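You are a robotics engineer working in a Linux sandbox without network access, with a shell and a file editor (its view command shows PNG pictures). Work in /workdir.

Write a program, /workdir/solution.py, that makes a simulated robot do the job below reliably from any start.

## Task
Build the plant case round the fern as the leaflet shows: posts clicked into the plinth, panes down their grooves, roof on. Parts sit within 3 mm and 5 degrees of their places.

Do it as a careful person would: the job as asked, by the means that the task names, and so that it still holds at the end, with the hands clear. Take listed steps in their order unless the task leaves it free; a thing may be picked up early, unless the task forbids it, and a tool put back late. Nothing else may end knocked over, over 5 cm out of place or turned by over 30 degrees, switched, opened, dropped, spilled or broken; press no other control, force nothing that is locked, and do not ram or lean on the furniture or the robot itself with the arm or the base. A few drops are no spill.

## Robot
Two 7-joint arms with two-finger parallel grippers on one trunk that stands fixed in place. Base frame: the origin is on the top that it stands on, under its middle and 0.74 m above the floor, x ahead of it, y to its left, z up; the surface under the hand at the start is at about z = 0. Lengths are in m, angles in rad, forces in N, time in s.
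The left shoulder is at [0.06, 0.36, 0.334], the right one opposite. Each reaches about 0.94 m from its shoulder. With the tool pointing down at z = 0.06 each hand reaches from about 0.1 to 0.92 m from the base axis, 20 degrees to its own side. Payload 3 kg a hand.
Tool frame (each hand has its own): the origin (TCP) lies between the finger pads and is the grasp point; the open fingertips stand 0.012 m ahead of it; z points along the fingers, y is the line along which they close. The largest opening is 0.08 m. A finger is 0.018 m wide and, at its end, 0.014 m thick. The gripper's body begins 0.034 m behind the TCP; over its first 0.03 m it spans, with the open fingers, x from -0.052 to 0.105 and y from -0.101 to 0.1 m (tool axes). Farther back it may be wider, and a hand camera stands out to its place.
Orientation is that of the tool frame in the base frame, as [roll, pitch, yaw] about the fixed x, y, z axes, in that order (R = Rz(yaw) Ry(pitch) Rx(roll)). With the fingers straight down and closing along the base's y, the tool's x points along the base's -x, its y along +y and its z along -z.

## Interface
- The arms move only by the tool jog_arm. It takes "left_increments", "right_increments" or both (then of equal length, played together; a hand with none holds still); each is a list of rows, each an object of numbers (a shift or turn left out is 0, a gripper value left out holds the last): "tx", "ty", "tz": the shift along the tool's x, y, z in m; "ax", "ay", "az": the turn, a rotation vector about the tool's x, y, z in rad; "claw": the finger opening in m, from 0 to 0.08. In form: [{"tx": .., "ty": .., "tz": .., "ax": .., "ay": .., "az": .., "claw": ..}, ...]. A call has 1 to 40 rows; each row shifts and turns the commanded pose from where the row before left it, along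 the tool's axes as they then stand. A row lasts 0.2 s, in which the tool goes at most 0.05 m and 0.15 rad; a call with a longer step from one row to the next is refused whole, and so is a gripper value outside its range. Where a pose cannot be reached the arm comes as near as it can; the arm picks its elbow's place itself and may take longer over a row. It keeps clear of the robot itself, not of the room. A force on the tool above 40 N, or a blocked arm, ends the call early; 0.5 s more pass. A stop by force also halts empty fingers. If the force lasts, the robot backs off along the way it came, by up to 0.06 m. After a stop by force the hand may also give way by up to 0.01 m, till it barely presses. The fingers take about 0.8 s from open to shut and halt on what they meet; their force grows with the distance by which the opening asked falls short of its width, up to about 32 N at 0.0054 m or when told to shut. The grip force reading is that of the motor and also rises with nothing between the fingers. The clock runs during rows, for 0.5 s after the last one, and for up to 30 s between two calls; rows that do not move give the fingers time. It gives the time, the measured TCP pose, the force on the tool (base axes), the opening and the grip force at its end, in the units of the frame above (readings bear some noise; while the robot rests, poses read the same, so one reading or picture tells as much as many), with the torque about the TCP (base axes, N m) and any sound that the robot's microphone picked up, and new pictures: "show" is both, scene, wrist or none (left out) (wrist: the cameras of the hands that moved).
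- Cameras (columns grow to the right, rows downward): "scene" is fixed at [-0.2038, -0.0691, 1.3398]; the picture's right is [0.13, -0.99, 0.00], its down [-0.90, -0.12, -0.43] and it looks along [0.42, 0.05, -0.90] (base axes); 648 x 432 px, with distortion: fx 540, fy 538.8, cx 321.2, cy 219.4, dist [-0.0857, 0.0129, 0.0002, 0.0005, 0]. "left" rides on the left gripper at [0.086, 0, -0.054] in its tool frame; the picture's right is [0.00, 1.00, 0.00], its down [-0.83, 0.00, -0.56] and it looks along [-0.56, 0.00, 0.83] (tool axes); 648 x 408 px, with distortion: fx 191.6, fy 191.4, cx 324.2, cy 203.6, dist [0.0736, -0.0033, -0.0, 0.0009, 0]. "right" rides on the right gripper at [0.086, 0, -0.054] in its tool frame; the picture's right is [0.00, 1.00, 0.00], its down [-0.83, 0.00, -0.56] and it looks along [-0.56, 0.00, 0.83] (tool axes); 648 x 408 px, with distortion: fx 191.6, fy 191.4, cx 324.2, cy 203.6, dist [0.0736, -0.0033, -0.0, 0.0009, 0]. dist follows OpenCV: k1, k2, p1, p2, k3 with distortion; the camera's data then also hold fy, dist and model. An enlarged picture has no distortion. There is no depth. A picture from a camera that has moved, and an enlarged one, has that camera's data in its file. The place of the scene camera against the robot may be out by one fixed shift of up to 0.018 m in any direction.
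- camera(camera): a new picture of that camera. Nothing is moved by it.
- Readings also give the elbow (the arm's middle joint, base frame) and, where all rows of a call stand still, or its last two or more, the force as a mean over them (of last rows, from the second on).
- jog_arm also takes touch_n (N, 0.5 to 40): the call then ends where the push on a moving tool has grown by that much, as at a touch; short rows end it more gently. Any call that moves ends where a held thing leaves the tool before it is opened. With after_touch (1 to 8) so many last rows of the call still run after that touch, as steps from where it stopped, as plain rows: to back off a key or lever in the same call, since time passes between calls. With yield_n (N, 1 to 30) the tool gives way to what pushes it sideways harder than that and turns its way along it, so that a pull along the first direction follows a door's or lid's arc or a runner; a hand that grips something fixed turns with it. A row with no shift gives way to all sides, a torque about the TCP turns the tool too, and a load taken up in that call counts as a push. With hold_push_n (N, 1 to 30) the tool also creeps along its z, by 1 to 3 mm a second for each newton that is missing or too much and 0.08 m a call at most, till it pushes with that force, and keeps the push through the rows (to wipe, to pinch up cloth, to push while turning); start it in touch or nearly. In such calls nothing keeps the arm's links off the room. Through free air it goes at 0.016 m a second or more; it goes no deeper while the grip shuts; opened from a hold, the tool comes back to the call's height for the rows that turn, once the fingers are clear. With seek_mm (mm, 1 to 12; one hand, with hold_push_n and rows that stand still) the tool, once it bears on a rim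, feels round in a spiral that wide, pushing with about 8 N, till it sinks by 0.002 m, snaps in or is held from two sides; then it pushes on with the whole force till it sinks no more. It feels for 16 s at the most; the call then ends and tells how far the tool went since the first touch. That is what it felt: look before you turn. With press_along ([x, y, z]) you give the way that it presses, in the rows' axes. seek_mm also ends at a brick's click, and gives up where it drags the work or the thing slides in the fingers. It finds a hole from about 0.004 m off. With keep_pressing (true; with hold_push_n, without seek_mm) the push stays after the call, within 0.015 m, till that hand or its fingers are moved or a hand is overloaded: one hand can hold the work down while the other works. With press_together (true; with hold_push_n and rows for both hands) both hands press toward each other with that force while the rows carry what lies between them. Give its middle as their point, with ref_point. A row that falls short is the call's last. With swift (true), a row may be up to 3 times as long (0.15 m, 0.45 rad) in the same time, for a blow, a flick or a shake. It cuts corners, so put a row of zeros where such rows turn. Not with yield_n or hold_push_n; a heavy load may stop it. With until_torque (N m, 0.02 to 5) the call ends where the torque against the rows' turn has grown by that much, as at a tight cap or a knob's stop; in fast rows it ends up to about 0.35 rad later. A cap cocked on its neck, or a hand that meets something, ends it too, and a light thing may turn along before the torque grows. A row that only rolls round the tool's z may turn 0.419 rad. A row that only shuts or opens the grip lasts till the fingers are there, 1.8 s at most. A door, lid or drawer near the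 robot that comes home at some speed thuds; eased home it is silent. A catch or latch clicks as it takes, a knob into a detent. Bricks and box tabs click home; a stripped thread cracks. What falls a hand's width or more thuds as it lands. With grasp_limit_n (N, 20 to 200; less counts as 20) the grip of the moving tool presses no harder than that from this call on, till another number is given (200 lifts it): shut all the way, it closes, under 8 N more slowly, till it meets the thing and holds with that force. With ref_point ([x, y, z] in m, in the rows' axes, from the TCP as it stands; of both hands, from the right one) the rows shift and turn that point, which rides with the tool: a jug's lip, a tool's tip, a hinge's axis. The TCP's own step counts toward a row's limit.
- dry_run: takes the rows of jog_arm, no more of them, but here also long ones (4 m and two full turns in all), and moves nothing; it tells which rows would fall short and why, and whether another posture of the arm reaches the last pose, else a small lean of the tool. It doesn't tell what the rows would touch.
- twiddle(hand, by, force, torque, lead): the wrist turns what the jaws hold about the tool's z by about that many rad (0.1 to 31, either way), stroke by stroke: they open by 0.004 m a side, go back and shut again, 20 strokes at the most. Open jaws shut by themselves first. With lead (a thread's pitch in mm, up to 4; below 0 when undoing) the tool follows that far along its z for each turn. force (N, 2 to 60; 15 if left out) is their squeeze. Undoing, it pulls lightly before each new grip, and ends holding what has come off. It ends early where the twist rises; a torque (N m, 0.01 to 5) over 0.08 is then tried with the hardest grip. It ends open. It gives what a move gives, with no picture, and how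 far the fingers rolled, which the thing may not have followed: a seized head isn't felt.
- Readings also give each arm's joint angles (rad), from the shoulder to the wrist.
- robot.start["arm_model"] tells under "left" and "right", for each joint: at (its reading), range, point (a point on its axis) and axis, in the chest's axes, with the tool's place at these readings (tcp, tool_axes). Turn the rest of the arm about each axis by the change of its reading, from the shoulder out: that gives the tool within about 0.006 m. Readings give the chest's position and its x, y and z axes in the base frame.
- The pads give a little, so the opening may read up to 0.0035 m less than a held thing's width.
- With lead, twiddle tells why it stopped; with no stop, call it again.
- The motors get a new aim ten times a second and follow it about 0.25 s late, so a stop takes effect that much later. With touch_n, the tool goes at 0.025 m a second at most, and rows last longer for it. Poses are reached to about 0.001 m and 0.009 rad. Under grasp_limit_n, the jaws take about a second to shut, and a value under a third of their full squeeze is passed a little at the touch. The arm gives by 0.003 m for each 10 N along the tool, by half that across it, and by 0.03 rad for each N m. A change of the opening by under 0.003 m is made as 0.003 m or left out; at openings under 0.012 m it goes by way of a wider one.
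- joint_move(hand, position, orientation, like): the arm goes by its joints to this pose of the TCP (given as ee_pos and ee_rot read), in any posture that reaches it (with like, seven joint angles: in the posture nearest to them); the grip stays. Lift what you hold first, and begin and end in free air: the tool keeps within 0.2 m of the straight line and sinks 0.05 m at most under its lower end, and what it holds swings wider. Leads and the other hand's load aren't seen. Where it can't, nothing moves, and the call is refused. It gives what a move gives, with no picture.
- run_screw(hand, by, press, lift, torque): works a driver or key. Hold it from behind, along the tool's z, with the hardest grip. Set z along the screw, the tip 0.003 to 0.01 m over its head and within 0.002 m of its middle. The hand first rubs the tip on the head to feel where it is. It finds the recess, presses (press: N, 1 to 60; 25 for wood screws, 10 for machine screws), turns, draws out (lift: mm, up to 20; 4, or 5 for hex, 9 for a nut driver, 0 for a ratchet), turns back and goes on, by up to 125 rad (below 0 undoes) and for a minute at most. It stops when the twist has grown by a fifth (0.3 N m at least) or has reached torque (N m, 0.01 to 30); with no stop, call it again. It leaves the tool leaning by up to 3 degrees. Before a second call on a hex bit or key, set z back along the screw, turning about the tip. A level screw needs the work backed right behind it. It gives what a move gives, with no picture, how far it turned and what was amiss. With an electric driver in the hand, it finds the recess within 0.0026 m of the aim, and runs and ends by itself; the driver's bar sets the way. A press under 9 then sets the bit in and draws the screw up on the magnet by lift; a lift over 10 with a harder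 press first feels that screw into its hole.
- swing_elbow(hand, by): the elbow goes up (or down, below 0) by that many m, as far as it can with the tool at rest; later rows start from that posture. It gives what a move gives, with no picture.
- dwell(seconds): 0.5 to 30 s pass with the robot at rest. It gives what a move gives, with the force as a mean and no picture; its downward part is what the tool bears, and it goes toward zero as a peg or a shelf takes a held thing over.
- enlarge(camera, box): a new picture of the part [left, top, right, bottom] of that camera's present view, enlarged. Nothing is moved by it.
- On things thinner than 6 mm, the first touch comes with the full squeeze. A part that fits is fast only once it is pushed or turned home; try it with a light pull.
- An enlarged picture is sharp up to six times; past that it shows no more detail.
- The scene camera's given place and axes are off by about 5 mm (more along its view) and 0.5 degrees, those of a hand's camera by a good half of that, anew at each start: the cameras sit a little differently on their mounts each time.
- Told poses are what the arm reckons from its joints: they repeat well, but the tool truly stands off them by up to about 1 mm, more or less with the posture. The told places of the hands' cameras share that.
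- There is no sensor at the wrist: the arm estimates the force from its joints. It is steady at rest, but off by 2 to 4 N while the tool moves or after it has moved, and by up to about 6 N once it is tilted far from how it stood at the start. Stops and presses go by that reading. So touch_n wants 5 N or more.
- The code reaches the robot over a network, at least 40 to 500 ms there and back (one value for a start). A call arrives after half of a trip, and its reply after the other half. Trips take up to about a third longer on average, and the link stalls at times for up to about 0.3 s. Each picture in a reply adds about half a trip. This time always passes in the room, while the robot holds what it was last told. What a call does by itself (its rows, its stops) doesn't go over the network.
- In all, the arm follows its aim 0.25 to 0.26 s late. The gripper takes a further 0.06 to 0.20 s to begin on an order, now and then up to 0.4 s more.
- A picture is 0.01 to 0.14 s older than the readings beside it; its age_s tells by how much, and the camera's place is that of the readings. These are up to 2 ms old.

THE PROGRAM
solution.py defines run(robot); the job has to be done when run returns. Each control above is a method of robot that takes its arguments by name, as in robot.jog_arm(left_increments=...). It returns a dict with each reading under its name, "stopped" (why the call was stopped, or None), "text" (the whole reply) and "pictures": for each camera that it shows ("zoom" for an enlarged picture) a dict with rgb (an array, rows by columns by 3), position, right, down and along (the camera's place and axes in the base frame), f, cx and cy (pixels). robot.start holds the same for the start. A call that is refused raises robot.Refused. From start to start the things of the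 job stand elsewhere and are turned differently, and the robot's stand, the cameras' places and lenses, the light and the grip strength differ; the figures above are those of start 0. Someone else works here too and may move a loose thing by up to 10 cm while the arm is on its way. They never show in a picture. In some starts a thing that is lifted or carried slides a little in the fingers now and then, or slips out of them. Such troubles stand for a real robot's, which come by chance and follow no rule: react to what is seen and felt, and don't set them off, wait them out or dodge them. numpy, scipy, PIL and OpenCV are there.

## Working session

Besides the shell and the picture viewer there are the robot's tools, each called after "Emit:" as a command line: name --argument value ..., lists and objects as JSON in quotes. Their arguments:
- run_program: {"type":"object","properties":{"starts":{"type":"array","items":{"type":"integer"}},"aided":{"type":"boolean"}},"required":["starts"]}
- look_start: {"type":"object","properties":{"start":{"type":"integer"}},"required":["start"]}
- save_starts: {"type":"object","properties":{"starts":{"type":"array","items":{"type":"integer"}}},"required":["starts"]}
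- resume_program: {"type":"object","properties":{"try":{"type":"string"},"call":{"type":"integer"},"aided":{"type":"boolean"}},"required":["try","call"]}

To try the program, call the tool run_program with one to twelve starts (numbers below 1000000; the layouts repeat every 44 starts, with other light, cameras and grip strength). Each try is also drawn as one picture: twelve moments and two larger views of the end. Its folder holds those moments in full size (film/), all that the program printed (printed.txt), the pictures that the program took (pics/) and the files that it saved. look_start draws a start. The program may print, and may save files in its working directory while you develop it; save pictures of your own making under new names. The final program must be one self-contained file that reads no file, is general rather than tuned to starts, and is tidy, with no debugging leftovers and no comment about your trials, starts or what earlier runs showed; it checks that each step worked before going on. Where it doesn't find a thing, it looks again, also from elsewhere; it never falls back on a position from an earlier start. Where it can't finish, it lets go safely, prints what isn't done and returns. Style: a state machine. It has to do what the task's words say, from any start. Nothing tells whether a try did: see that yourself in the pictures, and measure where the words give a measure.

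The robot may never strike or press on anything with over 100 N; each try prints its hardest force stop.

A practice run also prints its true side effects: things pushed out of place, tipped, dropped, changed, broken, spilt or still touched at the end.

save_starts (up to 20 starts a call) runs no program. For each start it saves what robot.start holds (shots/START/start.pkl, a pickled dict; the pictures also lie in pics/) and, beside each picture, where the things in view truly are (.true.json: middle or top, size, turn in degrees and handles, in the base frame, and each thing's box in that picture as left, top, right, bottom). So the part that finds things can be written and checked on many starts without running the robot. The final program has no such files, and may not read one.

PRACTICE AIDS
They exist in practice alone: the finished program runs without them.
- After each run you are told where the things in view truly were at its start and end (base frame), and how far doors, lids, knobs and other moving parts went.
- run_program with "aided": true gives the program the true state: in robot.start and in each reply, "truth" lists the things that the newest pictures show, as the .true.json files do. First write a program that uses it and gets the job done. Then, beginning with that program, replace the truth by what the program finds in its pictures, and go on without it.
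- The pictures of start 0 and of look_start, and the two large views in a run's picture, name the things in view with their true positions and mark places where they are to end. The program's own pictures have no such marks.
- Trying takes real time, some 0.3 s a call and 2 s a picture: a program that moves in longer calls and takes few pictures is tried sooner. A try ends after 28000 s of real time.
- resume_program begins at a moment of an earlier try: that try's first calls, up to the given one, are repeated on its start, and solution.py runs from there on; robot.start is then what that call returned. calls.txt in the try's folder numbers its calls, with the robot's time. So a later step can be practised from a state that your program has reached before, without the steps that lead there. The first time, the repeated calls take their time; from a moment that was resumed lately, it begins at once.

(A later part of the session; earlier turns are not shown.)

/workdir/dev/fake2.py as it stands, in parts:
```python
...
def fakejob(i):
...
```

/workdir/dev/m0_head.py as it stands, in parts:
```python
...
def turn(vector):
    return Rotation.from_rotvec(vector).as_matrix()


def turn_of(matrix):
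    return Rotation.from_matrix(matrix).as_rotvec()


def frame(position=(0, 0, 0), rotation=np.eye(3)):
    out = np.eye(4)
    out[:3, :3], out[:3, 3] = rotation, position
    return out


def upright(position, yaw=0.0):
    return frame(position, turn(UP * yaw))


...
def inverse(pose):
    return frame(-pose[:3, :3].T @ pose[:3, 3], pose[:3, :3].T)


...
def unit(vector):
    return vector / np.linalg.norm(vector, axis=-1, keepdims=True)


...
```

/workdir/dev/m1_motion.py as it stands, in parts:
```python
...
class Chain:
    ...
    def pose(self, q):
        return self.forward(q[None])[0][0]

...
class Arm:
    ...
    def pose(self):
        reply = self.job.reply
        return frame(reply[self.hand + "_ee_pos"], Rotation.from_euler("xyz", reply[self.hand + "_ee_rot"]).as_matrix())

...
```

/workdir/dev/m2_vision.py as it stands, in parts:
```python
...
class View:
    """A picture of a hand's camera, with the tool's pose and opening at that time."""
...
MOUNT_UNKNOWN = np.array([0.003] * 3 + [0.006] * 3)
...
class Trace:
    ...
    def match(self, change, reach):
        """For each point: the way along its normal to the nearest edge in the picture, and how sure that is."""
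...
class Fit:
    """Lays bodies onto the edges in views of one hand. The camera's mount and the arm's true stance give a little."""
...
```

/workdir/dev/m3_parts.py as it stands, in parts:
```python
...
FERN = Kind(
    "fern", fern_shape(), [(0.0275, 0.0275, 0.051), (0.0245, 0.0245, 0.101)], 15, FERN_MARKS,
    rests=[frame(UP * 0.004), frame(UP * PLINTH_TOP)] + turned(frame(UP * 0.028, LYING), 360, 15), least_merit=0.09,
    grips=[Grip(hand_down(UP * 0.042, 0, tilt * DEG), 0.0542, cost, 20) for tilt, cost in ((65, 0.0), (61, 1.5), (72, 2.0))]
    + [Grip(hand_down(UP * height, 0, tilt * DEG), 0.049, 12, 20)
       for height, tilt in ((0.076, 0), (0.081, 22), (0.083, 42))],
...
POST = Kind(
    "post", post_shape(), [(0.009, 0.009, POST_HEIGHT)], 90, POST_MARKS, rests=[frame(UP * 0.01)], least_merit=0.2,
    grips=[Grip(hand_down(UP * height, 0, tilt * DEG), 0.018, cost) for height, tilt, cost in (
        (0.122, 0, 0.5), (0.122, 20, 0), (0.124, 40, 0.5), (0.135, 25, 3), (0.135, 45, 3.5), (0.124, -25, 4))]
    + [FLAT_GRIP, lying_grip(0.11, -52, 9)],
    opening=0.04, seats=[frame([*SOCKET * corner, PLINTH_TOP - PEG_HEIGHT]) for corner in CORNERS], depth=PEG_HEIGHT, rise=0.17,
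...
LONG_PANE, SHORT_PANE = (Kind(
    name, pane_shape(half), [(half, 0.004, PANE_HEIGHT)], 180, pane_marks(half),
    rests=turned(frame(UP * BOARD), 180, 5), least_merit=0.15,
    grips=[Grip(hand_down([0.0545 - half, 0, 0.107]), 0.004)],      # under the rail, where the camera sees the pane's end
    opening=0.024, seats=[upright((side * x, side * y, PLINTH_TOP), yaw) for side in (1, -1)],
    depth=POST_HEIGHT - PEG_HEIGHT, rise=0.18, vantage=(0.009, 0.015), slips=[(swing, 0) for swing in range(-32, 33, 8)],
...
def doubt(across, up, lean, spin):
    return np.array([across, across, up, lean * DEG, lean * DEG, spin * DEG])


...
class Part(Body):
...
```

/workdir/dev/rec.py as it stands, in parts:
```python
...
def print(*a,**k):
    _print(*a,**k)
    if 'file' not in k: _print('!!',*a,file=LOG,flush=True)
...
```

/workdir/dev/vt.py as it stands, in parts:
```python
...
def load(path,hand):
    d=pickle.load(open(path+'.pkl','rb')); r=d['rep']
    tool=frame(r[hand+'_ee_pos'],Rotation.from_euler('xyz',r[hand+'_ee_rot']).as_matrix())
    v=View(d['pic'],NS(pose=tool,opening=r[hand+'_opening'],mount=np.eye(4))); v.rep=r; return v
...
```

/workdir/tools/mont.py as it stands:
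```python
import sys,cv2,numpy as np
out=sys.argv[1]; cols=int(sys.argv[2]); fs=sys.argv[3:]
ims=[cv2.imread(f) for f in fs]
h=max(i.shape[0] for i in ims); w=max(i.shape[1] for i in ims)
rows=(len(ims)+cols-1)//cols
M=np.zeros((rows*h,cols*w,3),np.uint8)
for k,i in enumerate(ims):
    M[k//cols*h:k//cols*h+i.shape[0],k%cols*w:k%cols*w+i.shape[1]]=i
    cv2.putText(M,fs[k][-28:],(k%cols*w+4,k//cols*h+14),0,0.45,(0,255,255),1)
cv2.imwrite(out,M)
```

```bash
cd /workdir && cat dev/m1_motion.py
```

```text
# ---------------------------------------------------------------- kinematics and planning

SIDE_LIMIT = 0.68       # the arms keep within this of the middle, on either side
JOINT_MARGIN = np.array([0.06, 0.06, 0.06, 0.03, 0.06, 0.06, 0.06])
HOME = np.array([0.0, -0.5, 0.0, 2.3, 0.0, 1.3, 0.0])
PARKED = np.array([0.0, -0.7, 0.0, 1.7, 0.0, 1.5, 0.0])
NO_LOAD = np.zeros((0, 4))
BALL = 0.016            # a load is covered by balls of this radius
BOARD = 0.009
MOST_SLIDE = 0.028      # a held part may hang lower than it was taken by this much


def block(pose, half, top, bottom=0.0, radius=0.0):
    """An upright obstacle: a rectangle, rounded by a radius, between two heights."""
    return [pose[0, 3], pose[1, 3], yaw_of(pose), half[0], half[1], radius, bottom, top]


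CAMERA_MAST = [block(frame(), (0.09, 0.035), 0.13, radius=0.02),
               block(frame([-0.06, 0, 0]), (0.04, 0.015), 0.4, radius=0.02),
               block(frame([-0.13, 0, 0]), (0.06, 0.015), 1.0, radius=0.02),
               block(frame(), (0.2, 0.15), 1.4, 1.0)]
ROUND_MAST = block(frame(), (0.09, 0.035), 0.3, radius=0.08)       # the robot may refuse to go so near
BEHIND = block(frame([-0.45, 0, 0]), (0.3, 1.0), 0.36)      # no camera sees there, so no hand goes there


def block_distance(points, blocks):
    """Distance of points (..., 3) from the nearest of the blocks."""
    x, y, yaw, half_x, half_y, radius, bottom, top = np.array(blocks).T
    dx, dy, z = points[..., :1] - x, points[..., 1:2] - y, points[..., 2:]
    along = np.abs(dx * np.cos(yaw) + dy * np.sin(yaw)) - half_x
    across = np.abs(dy * np.cos(yaw) - dx * np.sin(yaw)) - half_y
    side = np.hypot(np.maximum(along, 0), np.maximum(across, 0)) - radius
    height = np.maximum(z - top, bottom - z)
    inside = np.minimum(np.maximum(side + np.minimum(np.maximum(along, across), 0), height), 0)
    return (np.hypot(np.maximum(side, 0), np.maximum(height, 0)) + inside).min(-1)


def hand_balls(opening):
    """Balls (x, y, z, radius) in the tool frame that cover the gripper; the first four are the fingers."""
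    balls = [(0, side * (opening / 2 + out), z, radius) for out, z, radius in ((0.006, 0.003, 0.01), (0.015, -0.02, 0.014))
             for side in (-1, 1)]
    balls += [(0, y, z, 0.025) for y in np.linspace(-0.08, 0.08, 7) for z in (-0.056, -0.09, -0.125)]
    balls += [(x, y, -0.042, 0.009) for x in (-0.012, 0.012) for y in np.linspace(-0.094, 0.094, 11)]
    balls += [(0.086, 0, -0.06, 0.022), (0.05, 0, -0.08, 0.014), (-0.037, 0, -0.072, 0.025), (0, 0, -0.145, 0.048)]
    return np.array(balls)


class Chain:
    """Kinematics of one arm, for many postures at once."""

    def __init__(self, start, hand):
        model = start["arm_model"][hand]
        chest = frame(start["chest position"], np.array(start["chest axes"]).T)
        self.zero = np.array(model["at"])
        self.low, self.high = np.array(model["range"]).T + [JOINT_MARGIN, -JOINT_MARGIN]
        self.points = carry(chest, model["point"])
        self.axes = unit(np.array(model["axis"]) @ chest[:3, :3].T)
        self.tool = frame(carry(chest, model["tcp"]), turn(turn_of(chest[:3, :3] @ np.array(model["tool_axes"]).T)))
        self.skew = np.array([np.cross(np.eye(3), axis) for axis in self.axes])
        shoulder, _, upper, elbow, wrist, _, flange = self.points
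        forearm = self.axes[4] * np.sign(self.axes[4] @ (wrist - elbow))
        balls = [(2, shoulder + share * (upper - shoulder), 0.065) for share in (0.55, 0.8)]
        balls += [(2, elbow + side * 0.05 * self.axes[3], 0.07) for side in (-1, 1)]
        balls += [(4, wrist - back * forearm, 0.065) for back in (0.36, 0.28, 0.2)]
        balls += [(4, wrist - back * forearm + side * 0.06 * self.axes[5], 0.055)
                  for back in (0.12, 0.0) for side in (-1, 1)]
        balls += [(5, wrist, 0.06)] + [(5, flange - back * self.tool[:3, 2], 0.045) for back in (0.02, 0.08, 0.135)]
        self.ball_link, self.ball_at, self.ball_radius = (np.array(column) for column in zip(*balls))
        self.column = block(frame(shoulder), (0, 0), shoulder[2] + 0.07, radius=0.101)

    def links(self, q):
        """How each link is turned and shifted against the model's own posture."""
        rot, shift = np.eye(3)[None], np.zeros((1, 3))
        rots, shifts = [], []
        for k, skew in enumerate(self.skew):
            angle = (q[:, k] - self.zero[k])[:, None, None]
            joint = np.eye(3) + np.sin(angle) * skew + (1 - np.cos(angle)) * (skew @ skew)
            shift = shift + (rot @ (self.points[k] - joint @ self.points[k])[..., None])[..., 0]
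            rot = rot @ joint
            rots.append(rot)
            shifts.append(shift)
        return np.stack(rots, 1), np.stack(shifts, 1)

    def forward(self, q):
        """Tool poses and Jacobians."""
        rots, shifts = self.links(q)
        poses = np.tile(np.eye(4), (len(q), 1, 1))
        poses[:, :3, :3] = rots[:, 6] @ self.tool[:3, :3]
        poses[:, :3, 3] = rots[:, 6] @ self.tool[:3, 3] + shifts[:, 6]
        axes = (rots @ self.axes[..., None])[..., 0]
        levers = poses[:, None, :3, 3] - (rots @ self.points[..., None])[..., 0] - shifts
        return poses, np.concatenate([np.cross(axes, levers), axes], 2).transpose(0, 2, 1)

    def pose(self, q):
        return self.forward(q[None])[0][0]

    def solve(self, q, goals, rounds, bounded=True):
        """Least joint motion from q to the goals: the postures, and which of them got there."""
        q = q.copy()
        for _ in range(rounds + 1):
            poses, jacobian = self.forward(q)
            error = np.hstack([goals[..., :3, 3] - poses[:, :3, 3],
                               turn_of(goals[..., :3, :3] @ poses[:, :3, :3].transpose(0, 2, 1))])
            step = self.least_step(jacobian, error)
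            if bounded:
                free = ~(((q <= self.low) & (step < 0)) | ((q >= self.high) & (step > 0)))
                step = self.least_step(jacobian * free[:, None], error)
            q += step / np.maximum(1, np.abs(step).max(1, keepdims=True) / 0.5)
            if bounded:
                q = np.clip(q, self.low, self.high)
        return q, np.linalg.norm(error, axis=1) < 1e-3

    @staticmethod
    def least_step(jacobian, error):
        transposed = jacobian.transpose(0, 2, 1)
        return (transposed @ np.linalg.solve(jacobian @ transposed + 1e-4 * np.eye(6), error[..., None]))[..., 0]

    def balls(self, q, on_tool):
        """Middles (postures, balls, 3) and radii of the arm's balls, then of those on the tool."""
        link = np.r_[self.ball_link, np.full(len(on_tool), 6)]
        at = np.vstack([self.ball_at, carry(self.tool, on_tool[:, :3])])
        rots, shifts = self.links(q)
        return (rots[:, link] @ at[..., None])[..., 0] + shifts[:, link], np.r_[self.ball_radius, on_tool[:, 3]]

    def untwisted(self, q):
        """The shoulder holds the upper arm in the same place in two ways: takes the one that is twisted less."""
        mirrored = q * [1, -1, 1, 1, 1, 1, 1]
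        mirrored[:, [0, 2]] = wrap(q[:, [0, 2]] + np.pi)
        return np.where(np.abs(q[:, [0, 2]]).sum(1, keepdims=True) > np.pi, np.clip(mirrored, self.low, self.high), q)

    def slack(self, q):
        return np.minimum(q - self.low, self.high - q)


class Arm:
    """One arm: its readings, its planned ways through the room, and its grip."""

    def __init__(self, job, hand):
        self.job, self.hand = job, hand
        self.chain = Chain(job.reply, hand)
        self.aim = self.pose            # the commanded pose
        self.mount = np.eye(4)          # how the camera truly sits, against its told place
        self.inward = np.array([0.3, -1.0 if hand == "left" else 1.0, -0.6])      # how it likes to point at the other hand
        self.load = NO_LOAD
        self.trail = deque([self.posture], 8)       # postures that it has lately gone through
        self.random = np.random.default_rng(0)

    @property
    def pose(self):
        reply = self.job.reply
        return frame(reply[self.hand + "_ee_pos"], Rotation.from_euler("xyz", reply[self.hand + "_ee_rot"]).as_matrix())

    @property
    def ahead(self):
        """The level direction toward the hand's camera."""
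        return unit(self.pose[:3, 0] * [1, 1, 0])

    @property
    def posture(self):
        return np.array(self.job.reply[self.hand + "_joint angles"])

    @property
    def opening(self):
        return self.job.reply[self.hand + "_opening"]

    def clearance(self, q, blocks, opening=None, load=None, their_posture=None):
        """For each posture, the least free space round the arm, the hand and what it holds."""
        other, links = self.job.other(self), len(self.chain.ball_link)
        tool = np.vstack([hand_balls(self.opening if opening is None else opening), self.load if load is None else load])
        at, radius = self.chain.balls(q, tool)
        floor = np.full(len(radius), BOARD)
        floor[links:links + 4] = -0.003
        free = np.minimum(block_distance(at, blocks + [other.chain.column]), at[..., 2] - floor)
        free = np.minimum(free, SIDE_LIMIT - np.abs(at[..., 1] - 0.04))
        free[:, 7:] = np.minimum(free[:, 7:], block_distance(at[:, 7:], [self.chain.column]))
        free -= radius
        free[:, :links] -= 0.01
        their_posture = other.posture if their_posture is None else their_posture
        their_at, their_radius = other.chain.balls(their_posture[None], np.vstack([hand_balls(other.opening), other.load]))
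        their_radius[:links] += 0.015
        apart = (cdist(at.reshape(-1, 3), their_at[0]) - their_radius).min(1).reshape(len(q), -1) - radius
        apart[:, :links] -= 0.015
        ends = np.r_[np.arange(11, links), links + np.array([0, 5, 14, 23, 47]), len(radius) - 1]
        folded = np.linalg.norm(at[:, ends, None] - at[:, None, :2], axis=-1) - radius[ends, None] - radius[:2]
        return np.minimum(np.minimum(free, apart).min(1), folded.min((1, 2)))

    def room_along(self, poses, blocks, load=None):
        """The least free space round the arm while the tool moves straight through these poses."""
        postures = [self.posture]
        for a, b in zip([self.pose] + poses, poses):
            for share in (0.25, 0.5, 0.75, 1.0):
                q, good = self.chain.solve(postures[-1][None], between(a, b, share)[None], 5, bounded=False)
                if not good[0] or self.chain.slack(q).min() < -0.025:
                    return -1.0
                postures.append(q[0])
        return self.clearance(np.array(postures[1:]), blocks, load=load).min()

    def postures(self, ways, blocks, opening=None, load=None, near=None, tries=24, room=0.002):
        """For each way (tool poses joined by straight moves): the cost and the best posture at its last pose."""
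        count = len(ways)
        seeds = HOME + self.random.normal(size=(count, tries, 7)) * [0.6, 0.4, 0.8, 0.3, 1.0, 0.4, 1.5]
        near = self.posture if near is None else near
        seeds[:, 0] = near
        owner = np.repeat(np.arange(count), tries)
        starts = np.array([way[0] for way in ways])[owner]
        q = self.chain.solve(np.clip(seeds.reshape(-1, 7), self.chain.low, self.chain.high), starts, 26)[0]
        q, good = self.chain.solve(self.chain.untwisted(q), starts, 3)
        q, owner = q[good], owner[good]
        strain, free = np.zeros(len(q)), np.ones(len(q))
        stages = [(0, 0.0)] + [(leg, share) for leg in range(1, len(ways[0])) for share in (0.25, 0.5, 0.75, 1.0)]
        for leg, share in stages:
            if not len(q):
                break
            if leg:
                goals = np.array([between(way[leg - 1], way[leg], share) for way in ways])
                q, good = self.chain.solve(q, goals[owner], 3, bounded=False)
                free[~good] = -1
            slack = self.chain.slack(q)
            strain = np.maximum(strain, (np.maximum(0, 1 - slack / [0.4, 0.3, 0.4, 0.15, 0.4, 0.3, 0.4]) ** 2).sum(1))
            batches = np.array_split(q, 1 + len(q) // 100)
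            free = np.minimum(free, np.hstack([self.clearance(some, blocks, opening, load, PARKED) for some in batches]))
            keep = (free > room) & (slack.min(1) > -0.005)
            q, owner, strain, free = q[keep], owner[keep], strain[keep], free[keep]
        twist = np.linalg.norm((q - HOME)[:, [0, 2, 4]], axis=1)
        cost = (1.5 * strain + 3 * np.maximum(0, 1 - free / 0.025) ** 2 + 0.15 * np.linalg.norm(q - near, axis=1)
                + 0.3 * twist + 4 * np.clip(twist - 1.6, 0, 1))
        costs, best = np.full(count, np.inf), np.zeros((count, 7))
        for k in np.argsort(-cost):
            costs[owner[k]], best[owner[k]] = cost[k], q[k]
        return costs, best

    def choose(self, ways, blocks, extra=0.0, **how):
        """The cheapest of the ways: its index and the posture at its last pose."""
        for tries in (24, 96):
            costs, best = self.postures(ways, blocks, tries=tries, **how)
            k = int(np.argmin(costs + extra))
            if np.isfinite(costs[k]):
                return k, best[k]
        raise NoWay("the %s arm has no free posture for this" % self.hand)

    def vias(self, ends, count, blocks, room):
        """Free postures to go by: some above either end and above the way it came, the others round the line between the ends."""
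        near = np.vstack([np.repeat(ends, count // 4, 0), np.repeat(self.trail, count // 45, 0)])
        raised = self.chain.forward(near)[0]
        rise = self.random.uniform(0.02, 0.25, (len(near), 1))
        raised[:, :3, 3] += rise * (UP + self.random.normal(size=(len(near), 3)) * [0.35, 0.35, 0])
        spread = self.random.uniform(0.1, 0.7, (count, 1))
        vias = ends[0] + self.random.uniform(0.1, 0.9, (count, 1)) * (ends[1] - ends[0])
        vias += (self.random.normal(size=vias.shape) + [0, -0.7, 0, -0.7, 0, 0.3, 0]) * spread
        vias = np.clip(np.vstack([self.chain.solve(near, raised, 8)[0], vias, self.trail]), self.chain.low, self.chain.high)
        return vias[self.clearance(vias, blocks) > 0.75 * room]

    def route(self, goal, blocks):
        """Postures to go through, straight in the joints, that keep the arm and its load clear."""
        nodes = np.array([self.posture, goal])
        for count, room in ((0, 0.02), (90, 0.02), (240, 0.02), (240, 0.01)):
            nodes = np.vstack([nodes, self.vias(nodes[:2], count, blocks, room)]) if count else nodes
            needs = np.minimum(self.clearance(nodes, blocks) - 0.003, room)

            @lru_cache(None)
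            def free(a, b):
                share = np.linspace(0, 1, int(np.abs(nodes[b] - nodes[a]).max() / 0.04) + 6)
                need = np.minimum(room, np.minimum(needs[a] + 5 * room * share, needs[b] + 5 * room * (1 - share)))
                return all((self.clearance(nodes[a] + share[some, None] * (nodes[b] - nodes[a]), blocks) > need[some]).all()
                           for some in (slice(2, None, 5), slice(None)))

            lengths = np.linalg.norm(nodes[:, None] - nodes, axis=2) + 0.3
            for _ in range(1 + 3 * count):
                onward, path = dijkstra(lengths, indices=1, return_predecessors=True)[1], [0]
                while path[-1] != 1:
                    path.append(onward[path[-1]])
                blocked = [leg for leg in zip(path, path[1:]) if not free(*leg)]
                if not blocked:
                    return nodes[path[1:]]
                for a, b in blocked:
                    lengths[a, b] = lengths[b, a] = 1e3
        raise NoWay("the %s arm has no free way" % self.hand)

    def travel(self, goal, blocks):
        """Goes to a posture along a checked route, in pieces in which the tool keeps near a straight line."""
        for end in self.route(goal, blocks):
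            start = self.posture
            pieces = 1
            while not self.nearly_straight(start, end, pieces):
                pieces += 1
            for k in range(1, pieces + 1):
                self.swing(start + (end - start) * k / pieces)
            self.trail.append(end)

    def swing(self, q):
        """One joint move. A refused one is made in halves, and a short one in rows."""
        start, pose = self.posture, self.chain.pose(q)
        try:
            stopped = self.job.call("joint_move", hand=self.hand, position=pose[:3, 3].tolist(), like=q.tolist(),
                                    orientation=Rotation.from_matrix(pose[:3, :3]).as_euler("xyz").tolist())["stopped"]
            self.aim = pose
        except self.job.robot.Refused:
            if np.abs(q - start).max() < 0.35:
                stopped = not self.move(pose)
            else:
                self.swing((start + q) / 2)
                if np.abs(q - self.posture).max() < 0.9 * np.abs(q - start).max():
                    return self.swing(q)
                stopped = True
        if stopped or gap(self.pose, pose)[0] > 0.01:
            self.aim = self.pose
            raise (Trouble if self.job.reply["stopped"] else NoWay)("the %s arm was stopped on its way" % self.hand)

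    def nearly_straight(self, start, end, pieces):
        share = np.linspace(0, 1, 2 * pieces + 1)[:, None]
        path = self.chain.forward(start + share * (end - start))[0][:, :3, 3]
        bulge = path[1::2] - (path[:-1:2] + path[2::2]) / 2
        return np.linalg.norm(bulge, axis=1).max() < 0.12 and bulge[:, 2].min() > -0.03

    def jog(self, rows, **how):
        return self.job.call("jog_arm", **{self.hand + "_increments": rows}, **how)

    def move(self, goal, step=0.03, **how):
        """Moves the tool straight to a pose; tells whether it got there."""
        start = self.aim
        distance, angle = gap(start, goal)
        count = int(min(40, max(1, np.ceil(distance / step), np.ceil(angle / 0.12))))
        rows = []
        for k in range(count):
            change = inverse(between(start, goal, k / count)) @ between(start, goal, (k + 1) / count)
            values = np.r_[change[:3, 3], turn_of(change[:3, :3])].round(6)
            rows.append(dict(zip(("tx", "ty", "tz", "ax", "ay", "az"), values.tolist())))
        self.aim = goal
        stopped = self.jog(rows, **how)["stopped"]
        if stopped:
            line = goal[:3, 3] - start[:3, 3]
            self.aim = between(start, goal, (self.pose - start)[:3, 3] @ line / max(line @ line, 1e-8))
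        distance, angle = gap(self.pose, self.aim)
        if distance > 0.006 or angle > 0.05:
            self.aim = self.pose
            return False
        return not stopped

    def lift(self, height, step=0.02, **how):
        return self.move(shifted(self.aim, UP * height), step, **how)

    def touch(self, pose, most):
        """Goes to a pose, and slowly on along the fingers till their tips touch."""
        if self.move(pose, 0.01, touch_n=8):
            self.move(pose @ frame(EZ * most), 0.001, touch_n=5)

    def steer(self, held, target):
        """Brings a pose that rides with the tool to above a target, and slowly down; tells whether it met nothing."""
        above = target[:3, 3] + UP * np.clip((self.pose @ held - target)[2, 3], 0, MOST_SLIDE)
        spin = target[:3, :3] @ (self.pose @ held)[:3, :3].T
        if np.linalg.norm(turn_of(spin)) < 0.007:       # the joints stick, so tiny turns are left out
            spin = np.eye(3)
        return (self.move(frame(above, spin @ (self.aim @ held)[:3, :3]) @ inverse(held), 0.02, touch_n=12)
                and self.move(frame(target[:3, 3] - self.pose[:3, :3] @ held[:3, 3], self.aim[:3, :3]), 0.003, touch_n=10))

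    def settle(self, held, target):
        """The arm stands a little off its aim: shifts the aim till the readings show the pose over the target."""
        for _ in range(3):
            miss = (target - self.pose @ held)[:3, 3] * [1, 1, 0]
            if np.linalg.norm(miss) > 0.0003:
                self.move(shifted(self.aim, np.clip(miss, -0.002, 0.002)))

    def carries(self, points):
        self.load = np.c_[points, np.full(len(points), BALL)]

    def grip(self, opening, squeeze=200):
        self.jog([{"claw": float(opening)}], grasp_limit_n=squeeze)
        return self.opening
```

```bash
cd /workdir
cat > dev/fin.py <<'E'
exec(open('/workdir/dev/fake2.py').read())
def FIT(f): LAST[0]=f; return f
LAST=[None]
CAM=frame([.086,0,-.054],np.c_[[0,1,0],unit(np.array([-.8269,0,-.5623])),unit(np.array([-.5623,0,.8269]))])
class FA:
    def __init__(s,hand): s.hand=hand; s.mount=np.eye(4)
def fview(run,name,arm,opening=.04):
    import glob
    p=glob.glob('/workdir/runs/%s/pics/%03d_*.json'%(run,name))[0]; d=json.load(open(p)); d['rgb']=cv2.imread(p[:-4]+'png')[:,:,::-1]
    cam=frame(d['position'],turn(turn_of(np.array([d['right'],d['down'],d['along']]).T))); arm.pose=cam@inverse(CAM); arm.opening=opening
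    v=View(d,arm); v.n=name; return v
def pp(p): return '%s rot %s'%(np.round(p[:3,3]*1000,1),np.round(Rotation.from_matrix(p[:3,:3]).as_euler('xyz',degrees=True),2))
def calib(j,views,arm):
    for spread in (0.005, 0.002):
        case = j.case(spread)
        arm.mount = arm.mount @ Fit(views, [case], mount_doubt=MOUNT_UNKNOWN * spread / 0.005).run().mount_change
        j.plinth.pose = case.pose
    print('calib',arm.hand,pp(case.pose),case.support,pp(arm.mount))
def overlay(f,v,scale=1):
    im=v.rgb[:,:,::-1].astype(np.uint8).copy()
    for t in f.last:
        if t.view is v:
            w,s=t.match(np.zeros(len(f.state)),3)
            for p,g in zip(t.pixels,s*np.exp(-(w/t.sigma)**2/4)):
                q=np.round(p).astype(int); im[q[1],q[0]]=im[q[1],q[0]+1]=(0,255,255) if g>.4 else (255,0,255)
    return im
def show(ims,cols=2,out='/workdir/view/m1.png'):
    while len(ims)%cols: ims.append(ims[0]*0)
    cv2.imwrite(out,np.vstack([np.hstack(ims[k:k+cols]) for k in range(0,len(ims),cols)]))
E
cat > dev/t_4069.py <<'E'
exec(open('/workdir/dev/fin.py').read())
run='048_start4069'; j=fakejob(4069%44); L,R=FA('left'),FA('right')
j.plinth.pose=upright([.382,.017,0],np.arctan2(-.029-.017,.447-.382))
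calib(j,[fview(run,n,R) for n in (22,24,27)],R); calib(j,[fview(run,n,L) for n in (33,36,38)],L)
for k in (FERN,POST,LONG_PANE):
    for s in k.seats: b=Part(k,j.plinth.pose@s); b.seat=s; j.built.append(b)
kind=SHORT_PANE; P0=j.plinth.pose; ims=[]
for arm,ns in ((L,(292,293)),(R,(303,)),(R,(301,303))):
    views=[fview(run,n,arm,.024) for n in ns]; j.plinth.pose=P0
    part=Part(kind,P0@kind.seats[0]); part.seat=kind.seats[0]
    for scale in (1, 0.4):
        case = j.case(0.002 * scale)
        part.doubt = scale * doubt(0.001, 0.002, .4, 0.7)
        f=Fit(views, [case, part]).run()
        j.plinth.pose = case.pose
        print(ns,pp(inverse(case.pose@part.seat)@part.pose),part.support,part.seen,pp(case.pose),case.support)
    ims+=[overlay(f,v) for v in views]
show(ims)
E
python3 dev/t_4069.py
```

```text
calib right [383.6  16.3  -0.2] rot [  0.01   0.03 -35.82] 0.6994911092594684 [ 1.9 -0.4 -3.7] rot [0.15 0.13 0.03]
calib left [382.4  17.1   0. ] rot [ -0.07   0.05 -35.81] 0.6144385967433025 [ 1.4 -1.9  3.4] rot [-0.01  0.12  0.06]
(292, 293) [-0.1 -1.9  0.4] rot [0.21 0.03 2.62] 0.40178882632056934 30.7773096267275 [382.4  17.2   1. ] rot [  0.02  -0.07 -36.  ] 0.433520431186878
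(292, 293) [-0.2 -1.9  0.4] rot [0.2  0.02 2.74] 0.4094476622624195 30.44397629339417 [382.4  17.2   1.1] rot [  0.02  -0.06 -35.98] 0.4342624196710238
(303,) [ 0.3 -1.1 -0.3] rot [-0.47 -0.04 -0.5 ] 0.565663927557027 18.129951116375548 [383.7  15.8   0.2] rot [ -0.08  -0.11 -36.02] 0.6184507554526673
(303,) [ 0.2 -1.2 -0.3] rot [-0.56 -0.04 -0.51] 0.5735392582058018 17.46252767040376 [383.8  15.8   0.2] rot [ -0.08  -0.12 -36.03] 0.6171338478970801
(301, 303) [ 0.1  1.  -0.3] rot [ 0.51 -0.16 -0.22] 0.4999310230017424 35.598284562137124 [383.8  15.8   0.2] rot [ -0.09  -0.13 -36.04] 0.5525035642782363
(301, 303) [ 0.   1.1 -0.2] rot [ 0.54 -0.17 -0.22] 0.4931331777888369 36.26495122880378 [383.9  15.7   0.3] rot [ -0.09  -0.14 -36.05] 0.5530699098119971
```

View /workdir/view/m1.png

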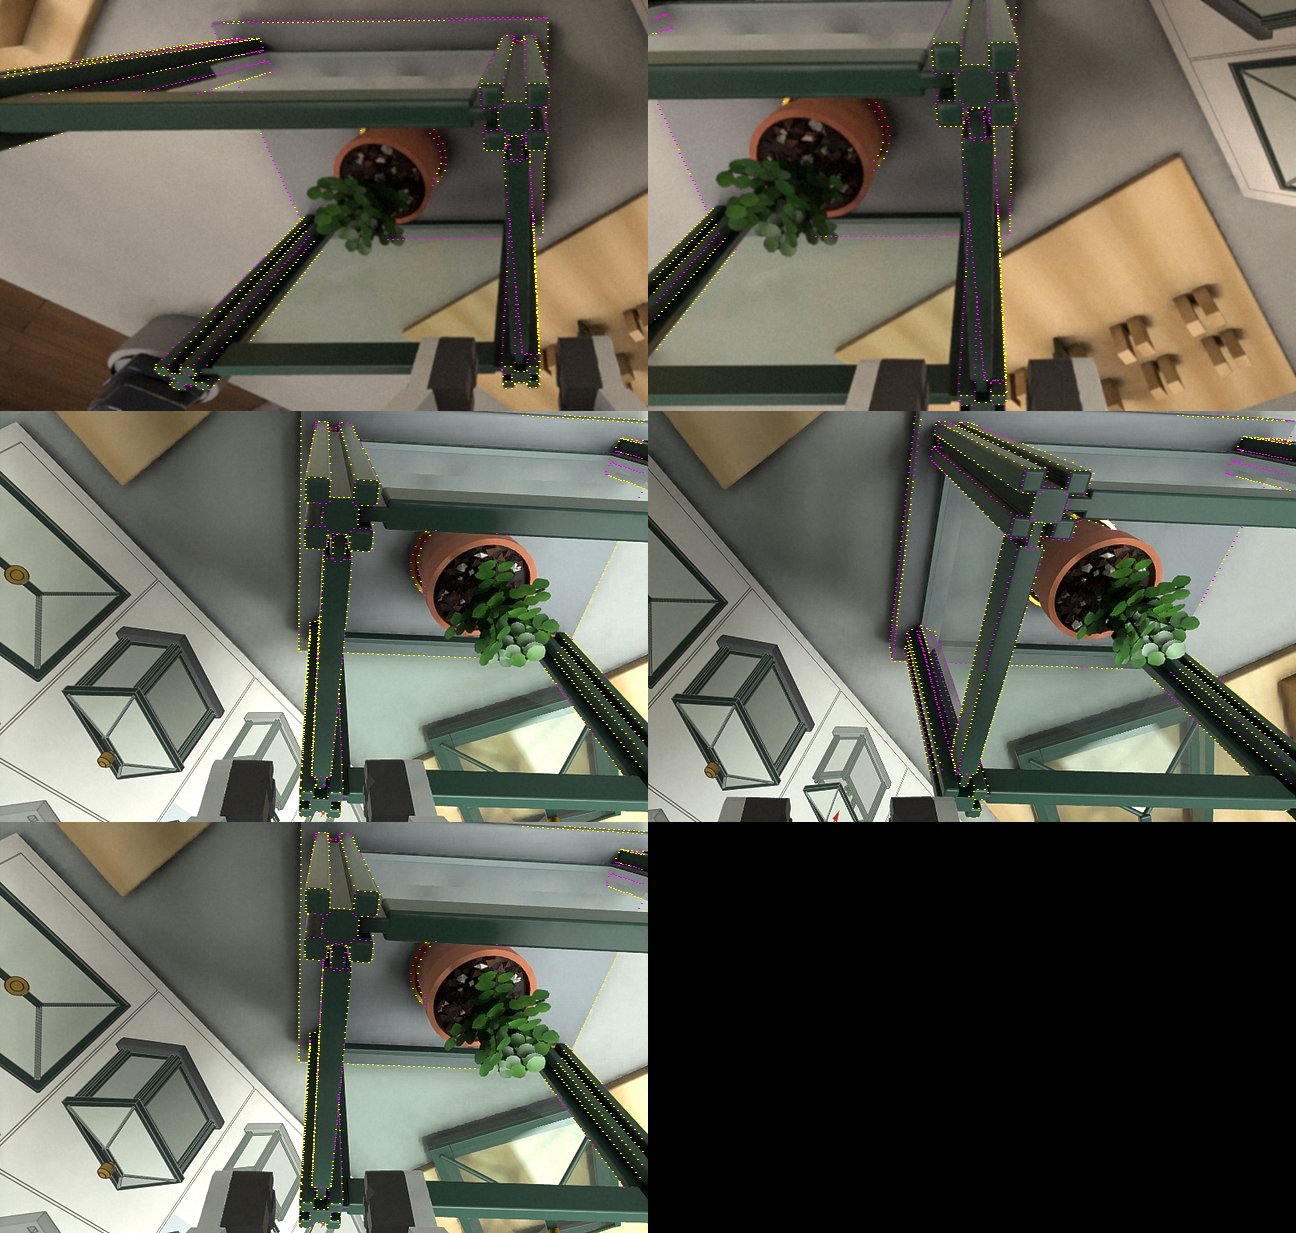

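View /workdir/runs/048_start4063/film.png

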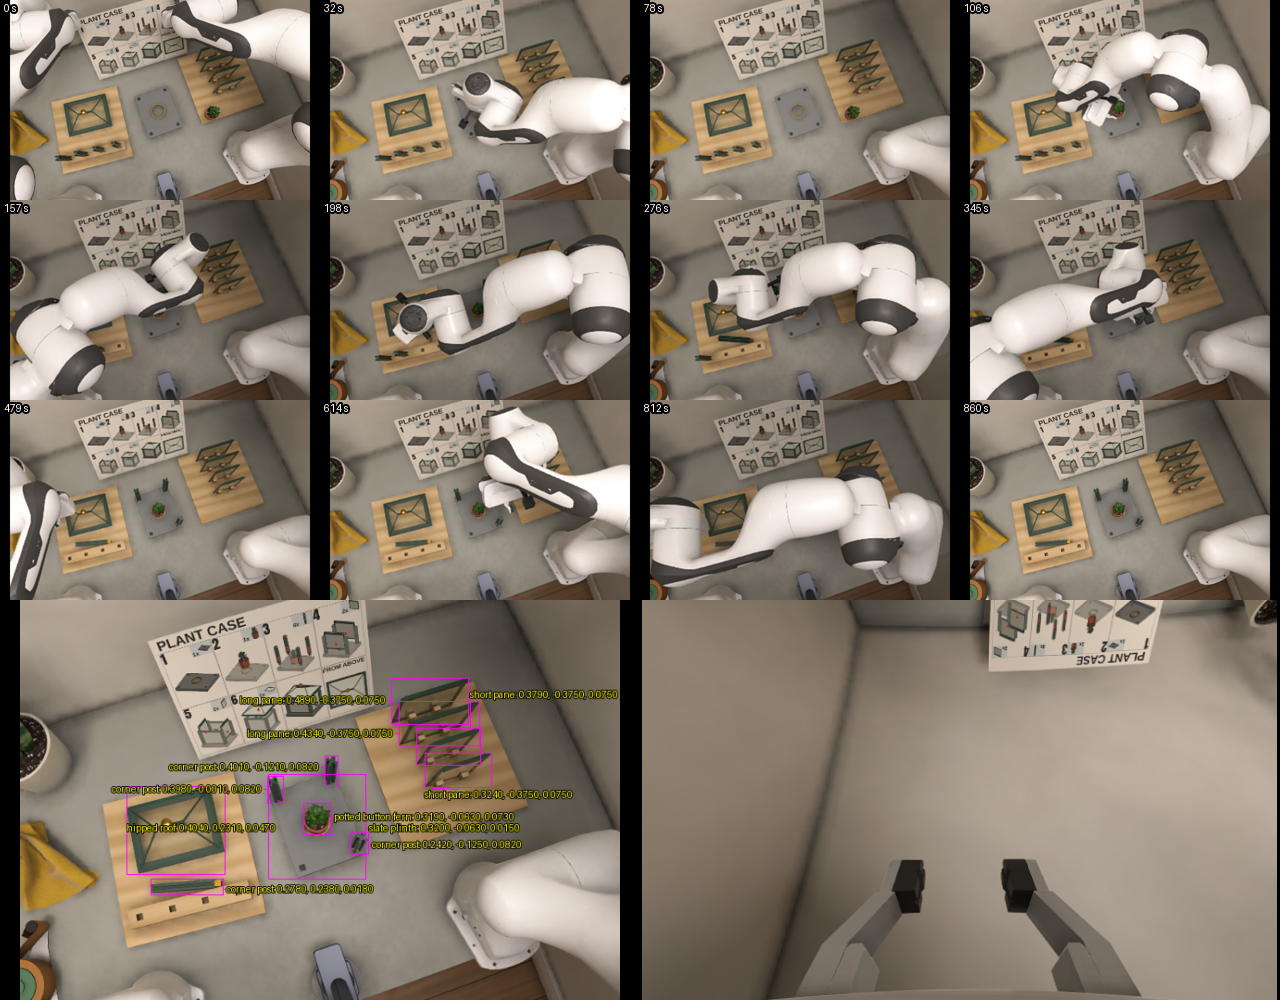

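```bash
cd /workdir && ls runs/048_start4063/pics | grep png | sort -n | tr '\n' ' ' | sed 's/.png//g'; echo; awk '$1>125' runs/048_start4063/calls.txt | awk '{printf "%s:%s:%s ", $1,$2,substr($4,1,3)}' | cut -c1-6000
```

```text
000_left 000_right 000_scene 006_left 008_left 011_left 015_right 017_right 019_right 022_zoom 024_zoom 027_zoom 034_zoom 036_zoom 039_zoom 048_zoom 058_zoom 060_right 064_right 075_zoom 078_zoom 079_zoom 086_zoom 095_zoom 099_zoom 100_zoom 111_zoom 112_zoom 121_zoom 134_left 136_left 138_left 141_left 145_right 147_right 149_right 152_right 157_zoom 165_zoom 169_right 170_zoom 173_right 174_zoom 181_zoom 182_zoom 189_zoom 197_zoom 200_zoom 201_zoom 212_zoom 213_zoom 229_left 231_left 233_left 235_left 239_right 241_right 243_right 246_right 256_zoom 258_zoom 268_zoom 270_zoom 277_left 279_left 281_left 283_left 287_right 289_right 291_right 293_right 299_left 302_left 304_left 306_left 310_right 312_right 314_right 317_right 322_zoom 324_zoom 331_left 333_left 335_left 337_left 341_right 343_right 345_right 347_right 353_left 356_left 358_left 360_left 364_right 366_right 368_right 370_right 377_left 379_left 381_left 383_left 387_right 389_right 391_right 393_right 402_left 405_left 407_left 409_left 414_right 416_right 418_right 420_right 425_left 427_left 429_left 431_left 436_right 438_right 440_right 442_right 452_left 454_left 456_left 458_left 462_right 464_right 466_right 468_right 
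126:247.2:jog 127:250.0:joi 128:252.8:joi 129:253.1:enl 130:254.8:jog 131:258.4:jog 132:259.5:jog 133:261.2:jog 134:264.1:joi 135:266.7:joi 136:267.0:enl 137:273.0:jog 138:275.8:jog 139:276.1:cam 140:276.5:enl 141:278.0:jog 142:278.9:jog 143:279.2:cam 144:279.6:enl 145:281.1:jog 146:282.1:jog 147:284.3:jog 148:286.7:jog 149:287.9:jog 150:289.4:jog 151:289.6:enl 152:290.0:enl 153:292.6:jog 154:294.6:joi 155:297.2:joi 156:299.9:joi 157:301.9:joi 158:302.1:enl 159:303.6:jog 160:307.1:jog 161:308.5:jog 162:310.3:jog 163:313.4:joi 164:314.4:joi 165:314.6:enl 166:320.7:jog 167:323.5:jog 168:323.7:enl 169:324.0:enl 170:325.6:jog 171:326.6:jog 172:327.6:jog 173:328.6:jog 174:329.6:jog 175:331.7:jog 176:333.9:jog 177:335.6:jog 178:337.2:jog 179:337.4:enl 180:337.8:enl 181:345.1:jog 182:347.7:joi 183:349.5:joi 184:352.2:joi 185:354.1:joi 186:358.5:jog 187:363.6:jog 188:364.6:jog 189:377.2:jog 190:379.9:joi 191:382.5:joi 192:385.8:joi 193:386.2:cam 194:388.4:joi 195:388.7:cam 196:390.8:joi 197:391.1:cam 198:392.8:joi 199:393.1:cam 200:395.0:joi 201:397.4:joi 202:400.4:joi 203:400.6:cam 204:402.6:joi 205:402.8:cam 206:404.7:joi 207:404.9:cam 208:406.8:joi 209:407.1:cam 210:420.0:jog 211:421.7:joi 212:423.5:joi 213:425.5:joi 214:427.5:joi 215:429.4:joi 216:431.4:joi 217:434.3:jog 218:434.6:enl 219:435.8:jog 220:436.1:enl 221:443.6:jog 222:445.5:joi 223:447.4:joi 224:449.5:joi 225:451.4:joi 226:453.4:joi 227:455.3:joi 228:458.3:jog 229:458.6:enl 230:459.9:jog 231:460.2:enl 232:462.0:jog 233:471.8:jog 234:474.3:joi 235:476.7:joi 236:479.2:joi 237:479.4:cam 238:481.8:joi 239:482.0:cam 240:484.0:joi 241:484.2:cam 242:486.0:joi 243:486.3:cam 244:488.1:joi 245:490.5:joi 246:492.8:joi 247:493.0:cam 248:495.3:joi 249:495.5:cam 250:497.7:joi 251:497.9:cam 252:499.8:joi 253:500.1:cam 254:514.9:jog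 255:516.7:joi 256:518.4:joi 257:520.9:joi 258:521.1:cam 259:522.9:joi 260:525.7:joi 261:526.0:cam 262:528.9:joi 263:529.1:cam 264:531.0:joi 265:531.2:cam 266:533.1:joi 267:534.7:joi 268:537.0:joi 269:537.2:cam 270:539.5:joi 271:539.9:cam 272:541.7:joi 273:541.9:cam 274:543.8:joi 275:544.0:cam 276:555.5:jog 277:559.3:joi 278:562.4:joi 279:565.3:jog 280:565.5:enl 281:566.9:jog 282:567.1:enl 283:568.5:jog 284:573.3:jog 285:576.6:joi 286:580.0:joi 287:582.5:joi 288:582.8:cam 289:585.1:joi 290:585.4:cam 291:587.2:joi 292:587.4:cam 293:589.4:joi 294:589.7:cam 295:591.5:joi 296:593.3:joi 297:595.8:joi 298:596.0:cam 299:598.2:joi 300:598.4:cam 301:600.2:joi 302:600.5:cam 303:602.2:joi 304:602.5:cam 305:614.1:jog 306:615.8:joi 307:617.4:joi 308:619.8:joi 309:620.1:cam 310:622.3:joi 311:623.4:joi 312:623.6:cam 313:625.8:joi 314:626.0:cam 315:627.8:joi 316:628.1:cam 317:630.1:joi 318:631.9:joi 319:634.3:joi 320:634.5:cam 321:636.8:joi 322:637.0:cam 323:639.0:joi 324:639.2:cam 325:641.0:joi 326:641.3:cam 327:655.0:jog 328:656.0:jog 329:657.6:joi 330:659.3:joi 331:661.8:joi 332:662.0:cam 333:664.5:joi 334:664.8:cam 335:666.8:joi 336:667.1:cam 337:668.9:joi 338:669.2:cam 339:671.0:joi 340:672.8:joi 341:675.0:joi 342:675.3:cam 343:677.6:joi 344:677.9:cam 345:679.8:joi 346:680.0:cam 347:681.8:joi 348:682.0:cam 349:692.8:jog 350:695.5:joi 351:699.2:jog 352:712.0:jog 353:713.9:joi 354:716.0:joi 355:718.4:joi 356:718.7:cam 357:720.4:joi 358:723.1:joi 359:723.3:cam 360:726.3:joi 361:726.5:cam 362:728.4:joi 363:728.7:cam 364:730.6:joi 365:732.2:joi 366:734.5:joi 367:734.8:cam 368:737.0:joi 369:737.2:cam 370:739.3:joi 371:739.5:cam 372:741.3:joi 373:741.6:cam 374:753.4:jog 375:755.1:joi 376:756.8:joi 377:759.3:joi 378:759.5:cam 379:761.7:joi 380:761.9:cam 381:764.0:joi 382:764.3:cam 383:766.0:joi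 384:766.2:cam 385:767.9:joi 386:769.6:joi 387:772.0:joi 388:772.3:cam 389:774.8:joi 390:775.0:cam 391:777.1:joi 392:777.3:cam 393:779.1:joi 394:779.4:cam 395:791.2:jog 396:793.5:joi 397:795.6:joi 398:799.4:jog 399:812.1:jog 400:814.2:joi 401:817.0:joi 402:819.5:joi 403:819.7:cam 404:822.6:joi 405:822.8:cam 406:825.4:joi 407:825.6:cam 408:827.3:joi 409:827.6:cam 410:829.5:joi 411:831.4:joi 412:834.3:joi 413:834.8:cam 414:836.8:joi 415:837.0:cam 416:838.8:joi 417:839.1:cam 418:841.0:joi 419:841.3:cam 420:855.8:jog 421:856.8:jog 422:858.6:joi 423:860.3:joi 
```

```bash
cd /workdir && P=runs/048_start4063/pics; python3 tools/mont.py view/m.png 2 $P/138_left.png $P/231_left.png $P/256_zoom.png $P/258_zoom.png $P/322_zoom.png $P/324_zoom.png;  cat dev/t_tight.py; python3 - <<'E'
import json
for c in ('scene',):
    for t in json.load(open('/workdir/shots/15/pics/000_%s.true.json'%c))['things']: print(t['name'],t['centre'],t.get('size'),t['yaw'])
E
```

```text
exec(open('/workdir/dev/fake2.py').read())
for run,n in [(a.split(':')[0],int(a.split(':')[1])) for a in sys.argv[1:]]:
    j=snapjob(run,n)
    for a in j.arms: setq(j,a,PARKED)
    ps=[p for p in j.loose if p.askew and p.kind in PANES]
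    if not ps: print(run,'none askew'); continue
    p=ps[0]; B=j.obstacles(p)+j.columns
    print(run,p.middle,'rail dir',p.pose[:3,2],'fits',[k for k,g in enumerate(p.kind.spare_grips) if p.has_room_for(g,B)])
    t=time.time(); pl=j.plan_taking(p.kind,[p]); print(' plan',pl and (pl[0].hand,pl[2].cost),time.time()-t)
    boards=[b[:6]+[0,BOARD] for b in j.boards]
    t=time.time(); ways=list(j.pushes(p,B+boards,.056)); print(' ways',len(ways),time.time()-t,Counter(round(gap(w[1],w[2])[1]/DEG) for w in ways))
    for a in j.arms:
        if ways:
            c,q=a.postures(ways[::max(1,len(ways)//160)],j.obstacles(p),0.056,room=-0.001); print(' ',a.hand,np.isfinite(c).sum(),c.min())
slate plinth [0.32, -0.063, 0.015] [0.194, 0.154, 0.03] 2.0
potted button fern [0.237, -0.273, 0.06] [0.055, 0.055, 0.101] -17.0
long pane [0.488, -0.375, 0.075] [0.149, 0.008, 0.131] -90.0
short pane [0.323, -0.375, 0.075] [0.109, 0.008, 0.131] -90.0
short pane [0.378, -0.375, 0.075] [0.109, 0.008, 0.131] -90.0
long pane [0.433, -0.375, 0.075] [0.149, 0.008, 0.131] -90.0
hipped roof [0.403, 0.231, 0.047] [0.188, 0.148, 0.076] -94.0
corner post [0.245, 0.346, 0.087] [0.018, 0.018, 0.15] -94.0
corner post [0.241, 0.276, 0.087] [0.018, 0.018, 0.15] -94.0
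corner post [0.236, 0.206, 0.087] [0.018, 0.018, 0.15] -94.0
corner post [0.232, 0.136, 0.087] [0.018, 0.018, 0.15] -94.0
case leaflet [0.64, -0.07, 0.133] [0.42, 0.193, 0.265] -90.0
potted snake plant [0.653, 0.485, 0.289] [0.156, 0.171, 0.578] 90.0
right case parts board [0.37, -0.375, 0.019] [0.3, 0.32, 0.037] -90.0
left case parts board [0.343, 0.234, 0.014] [0.3, 0.32, 0.027] -94.0
```

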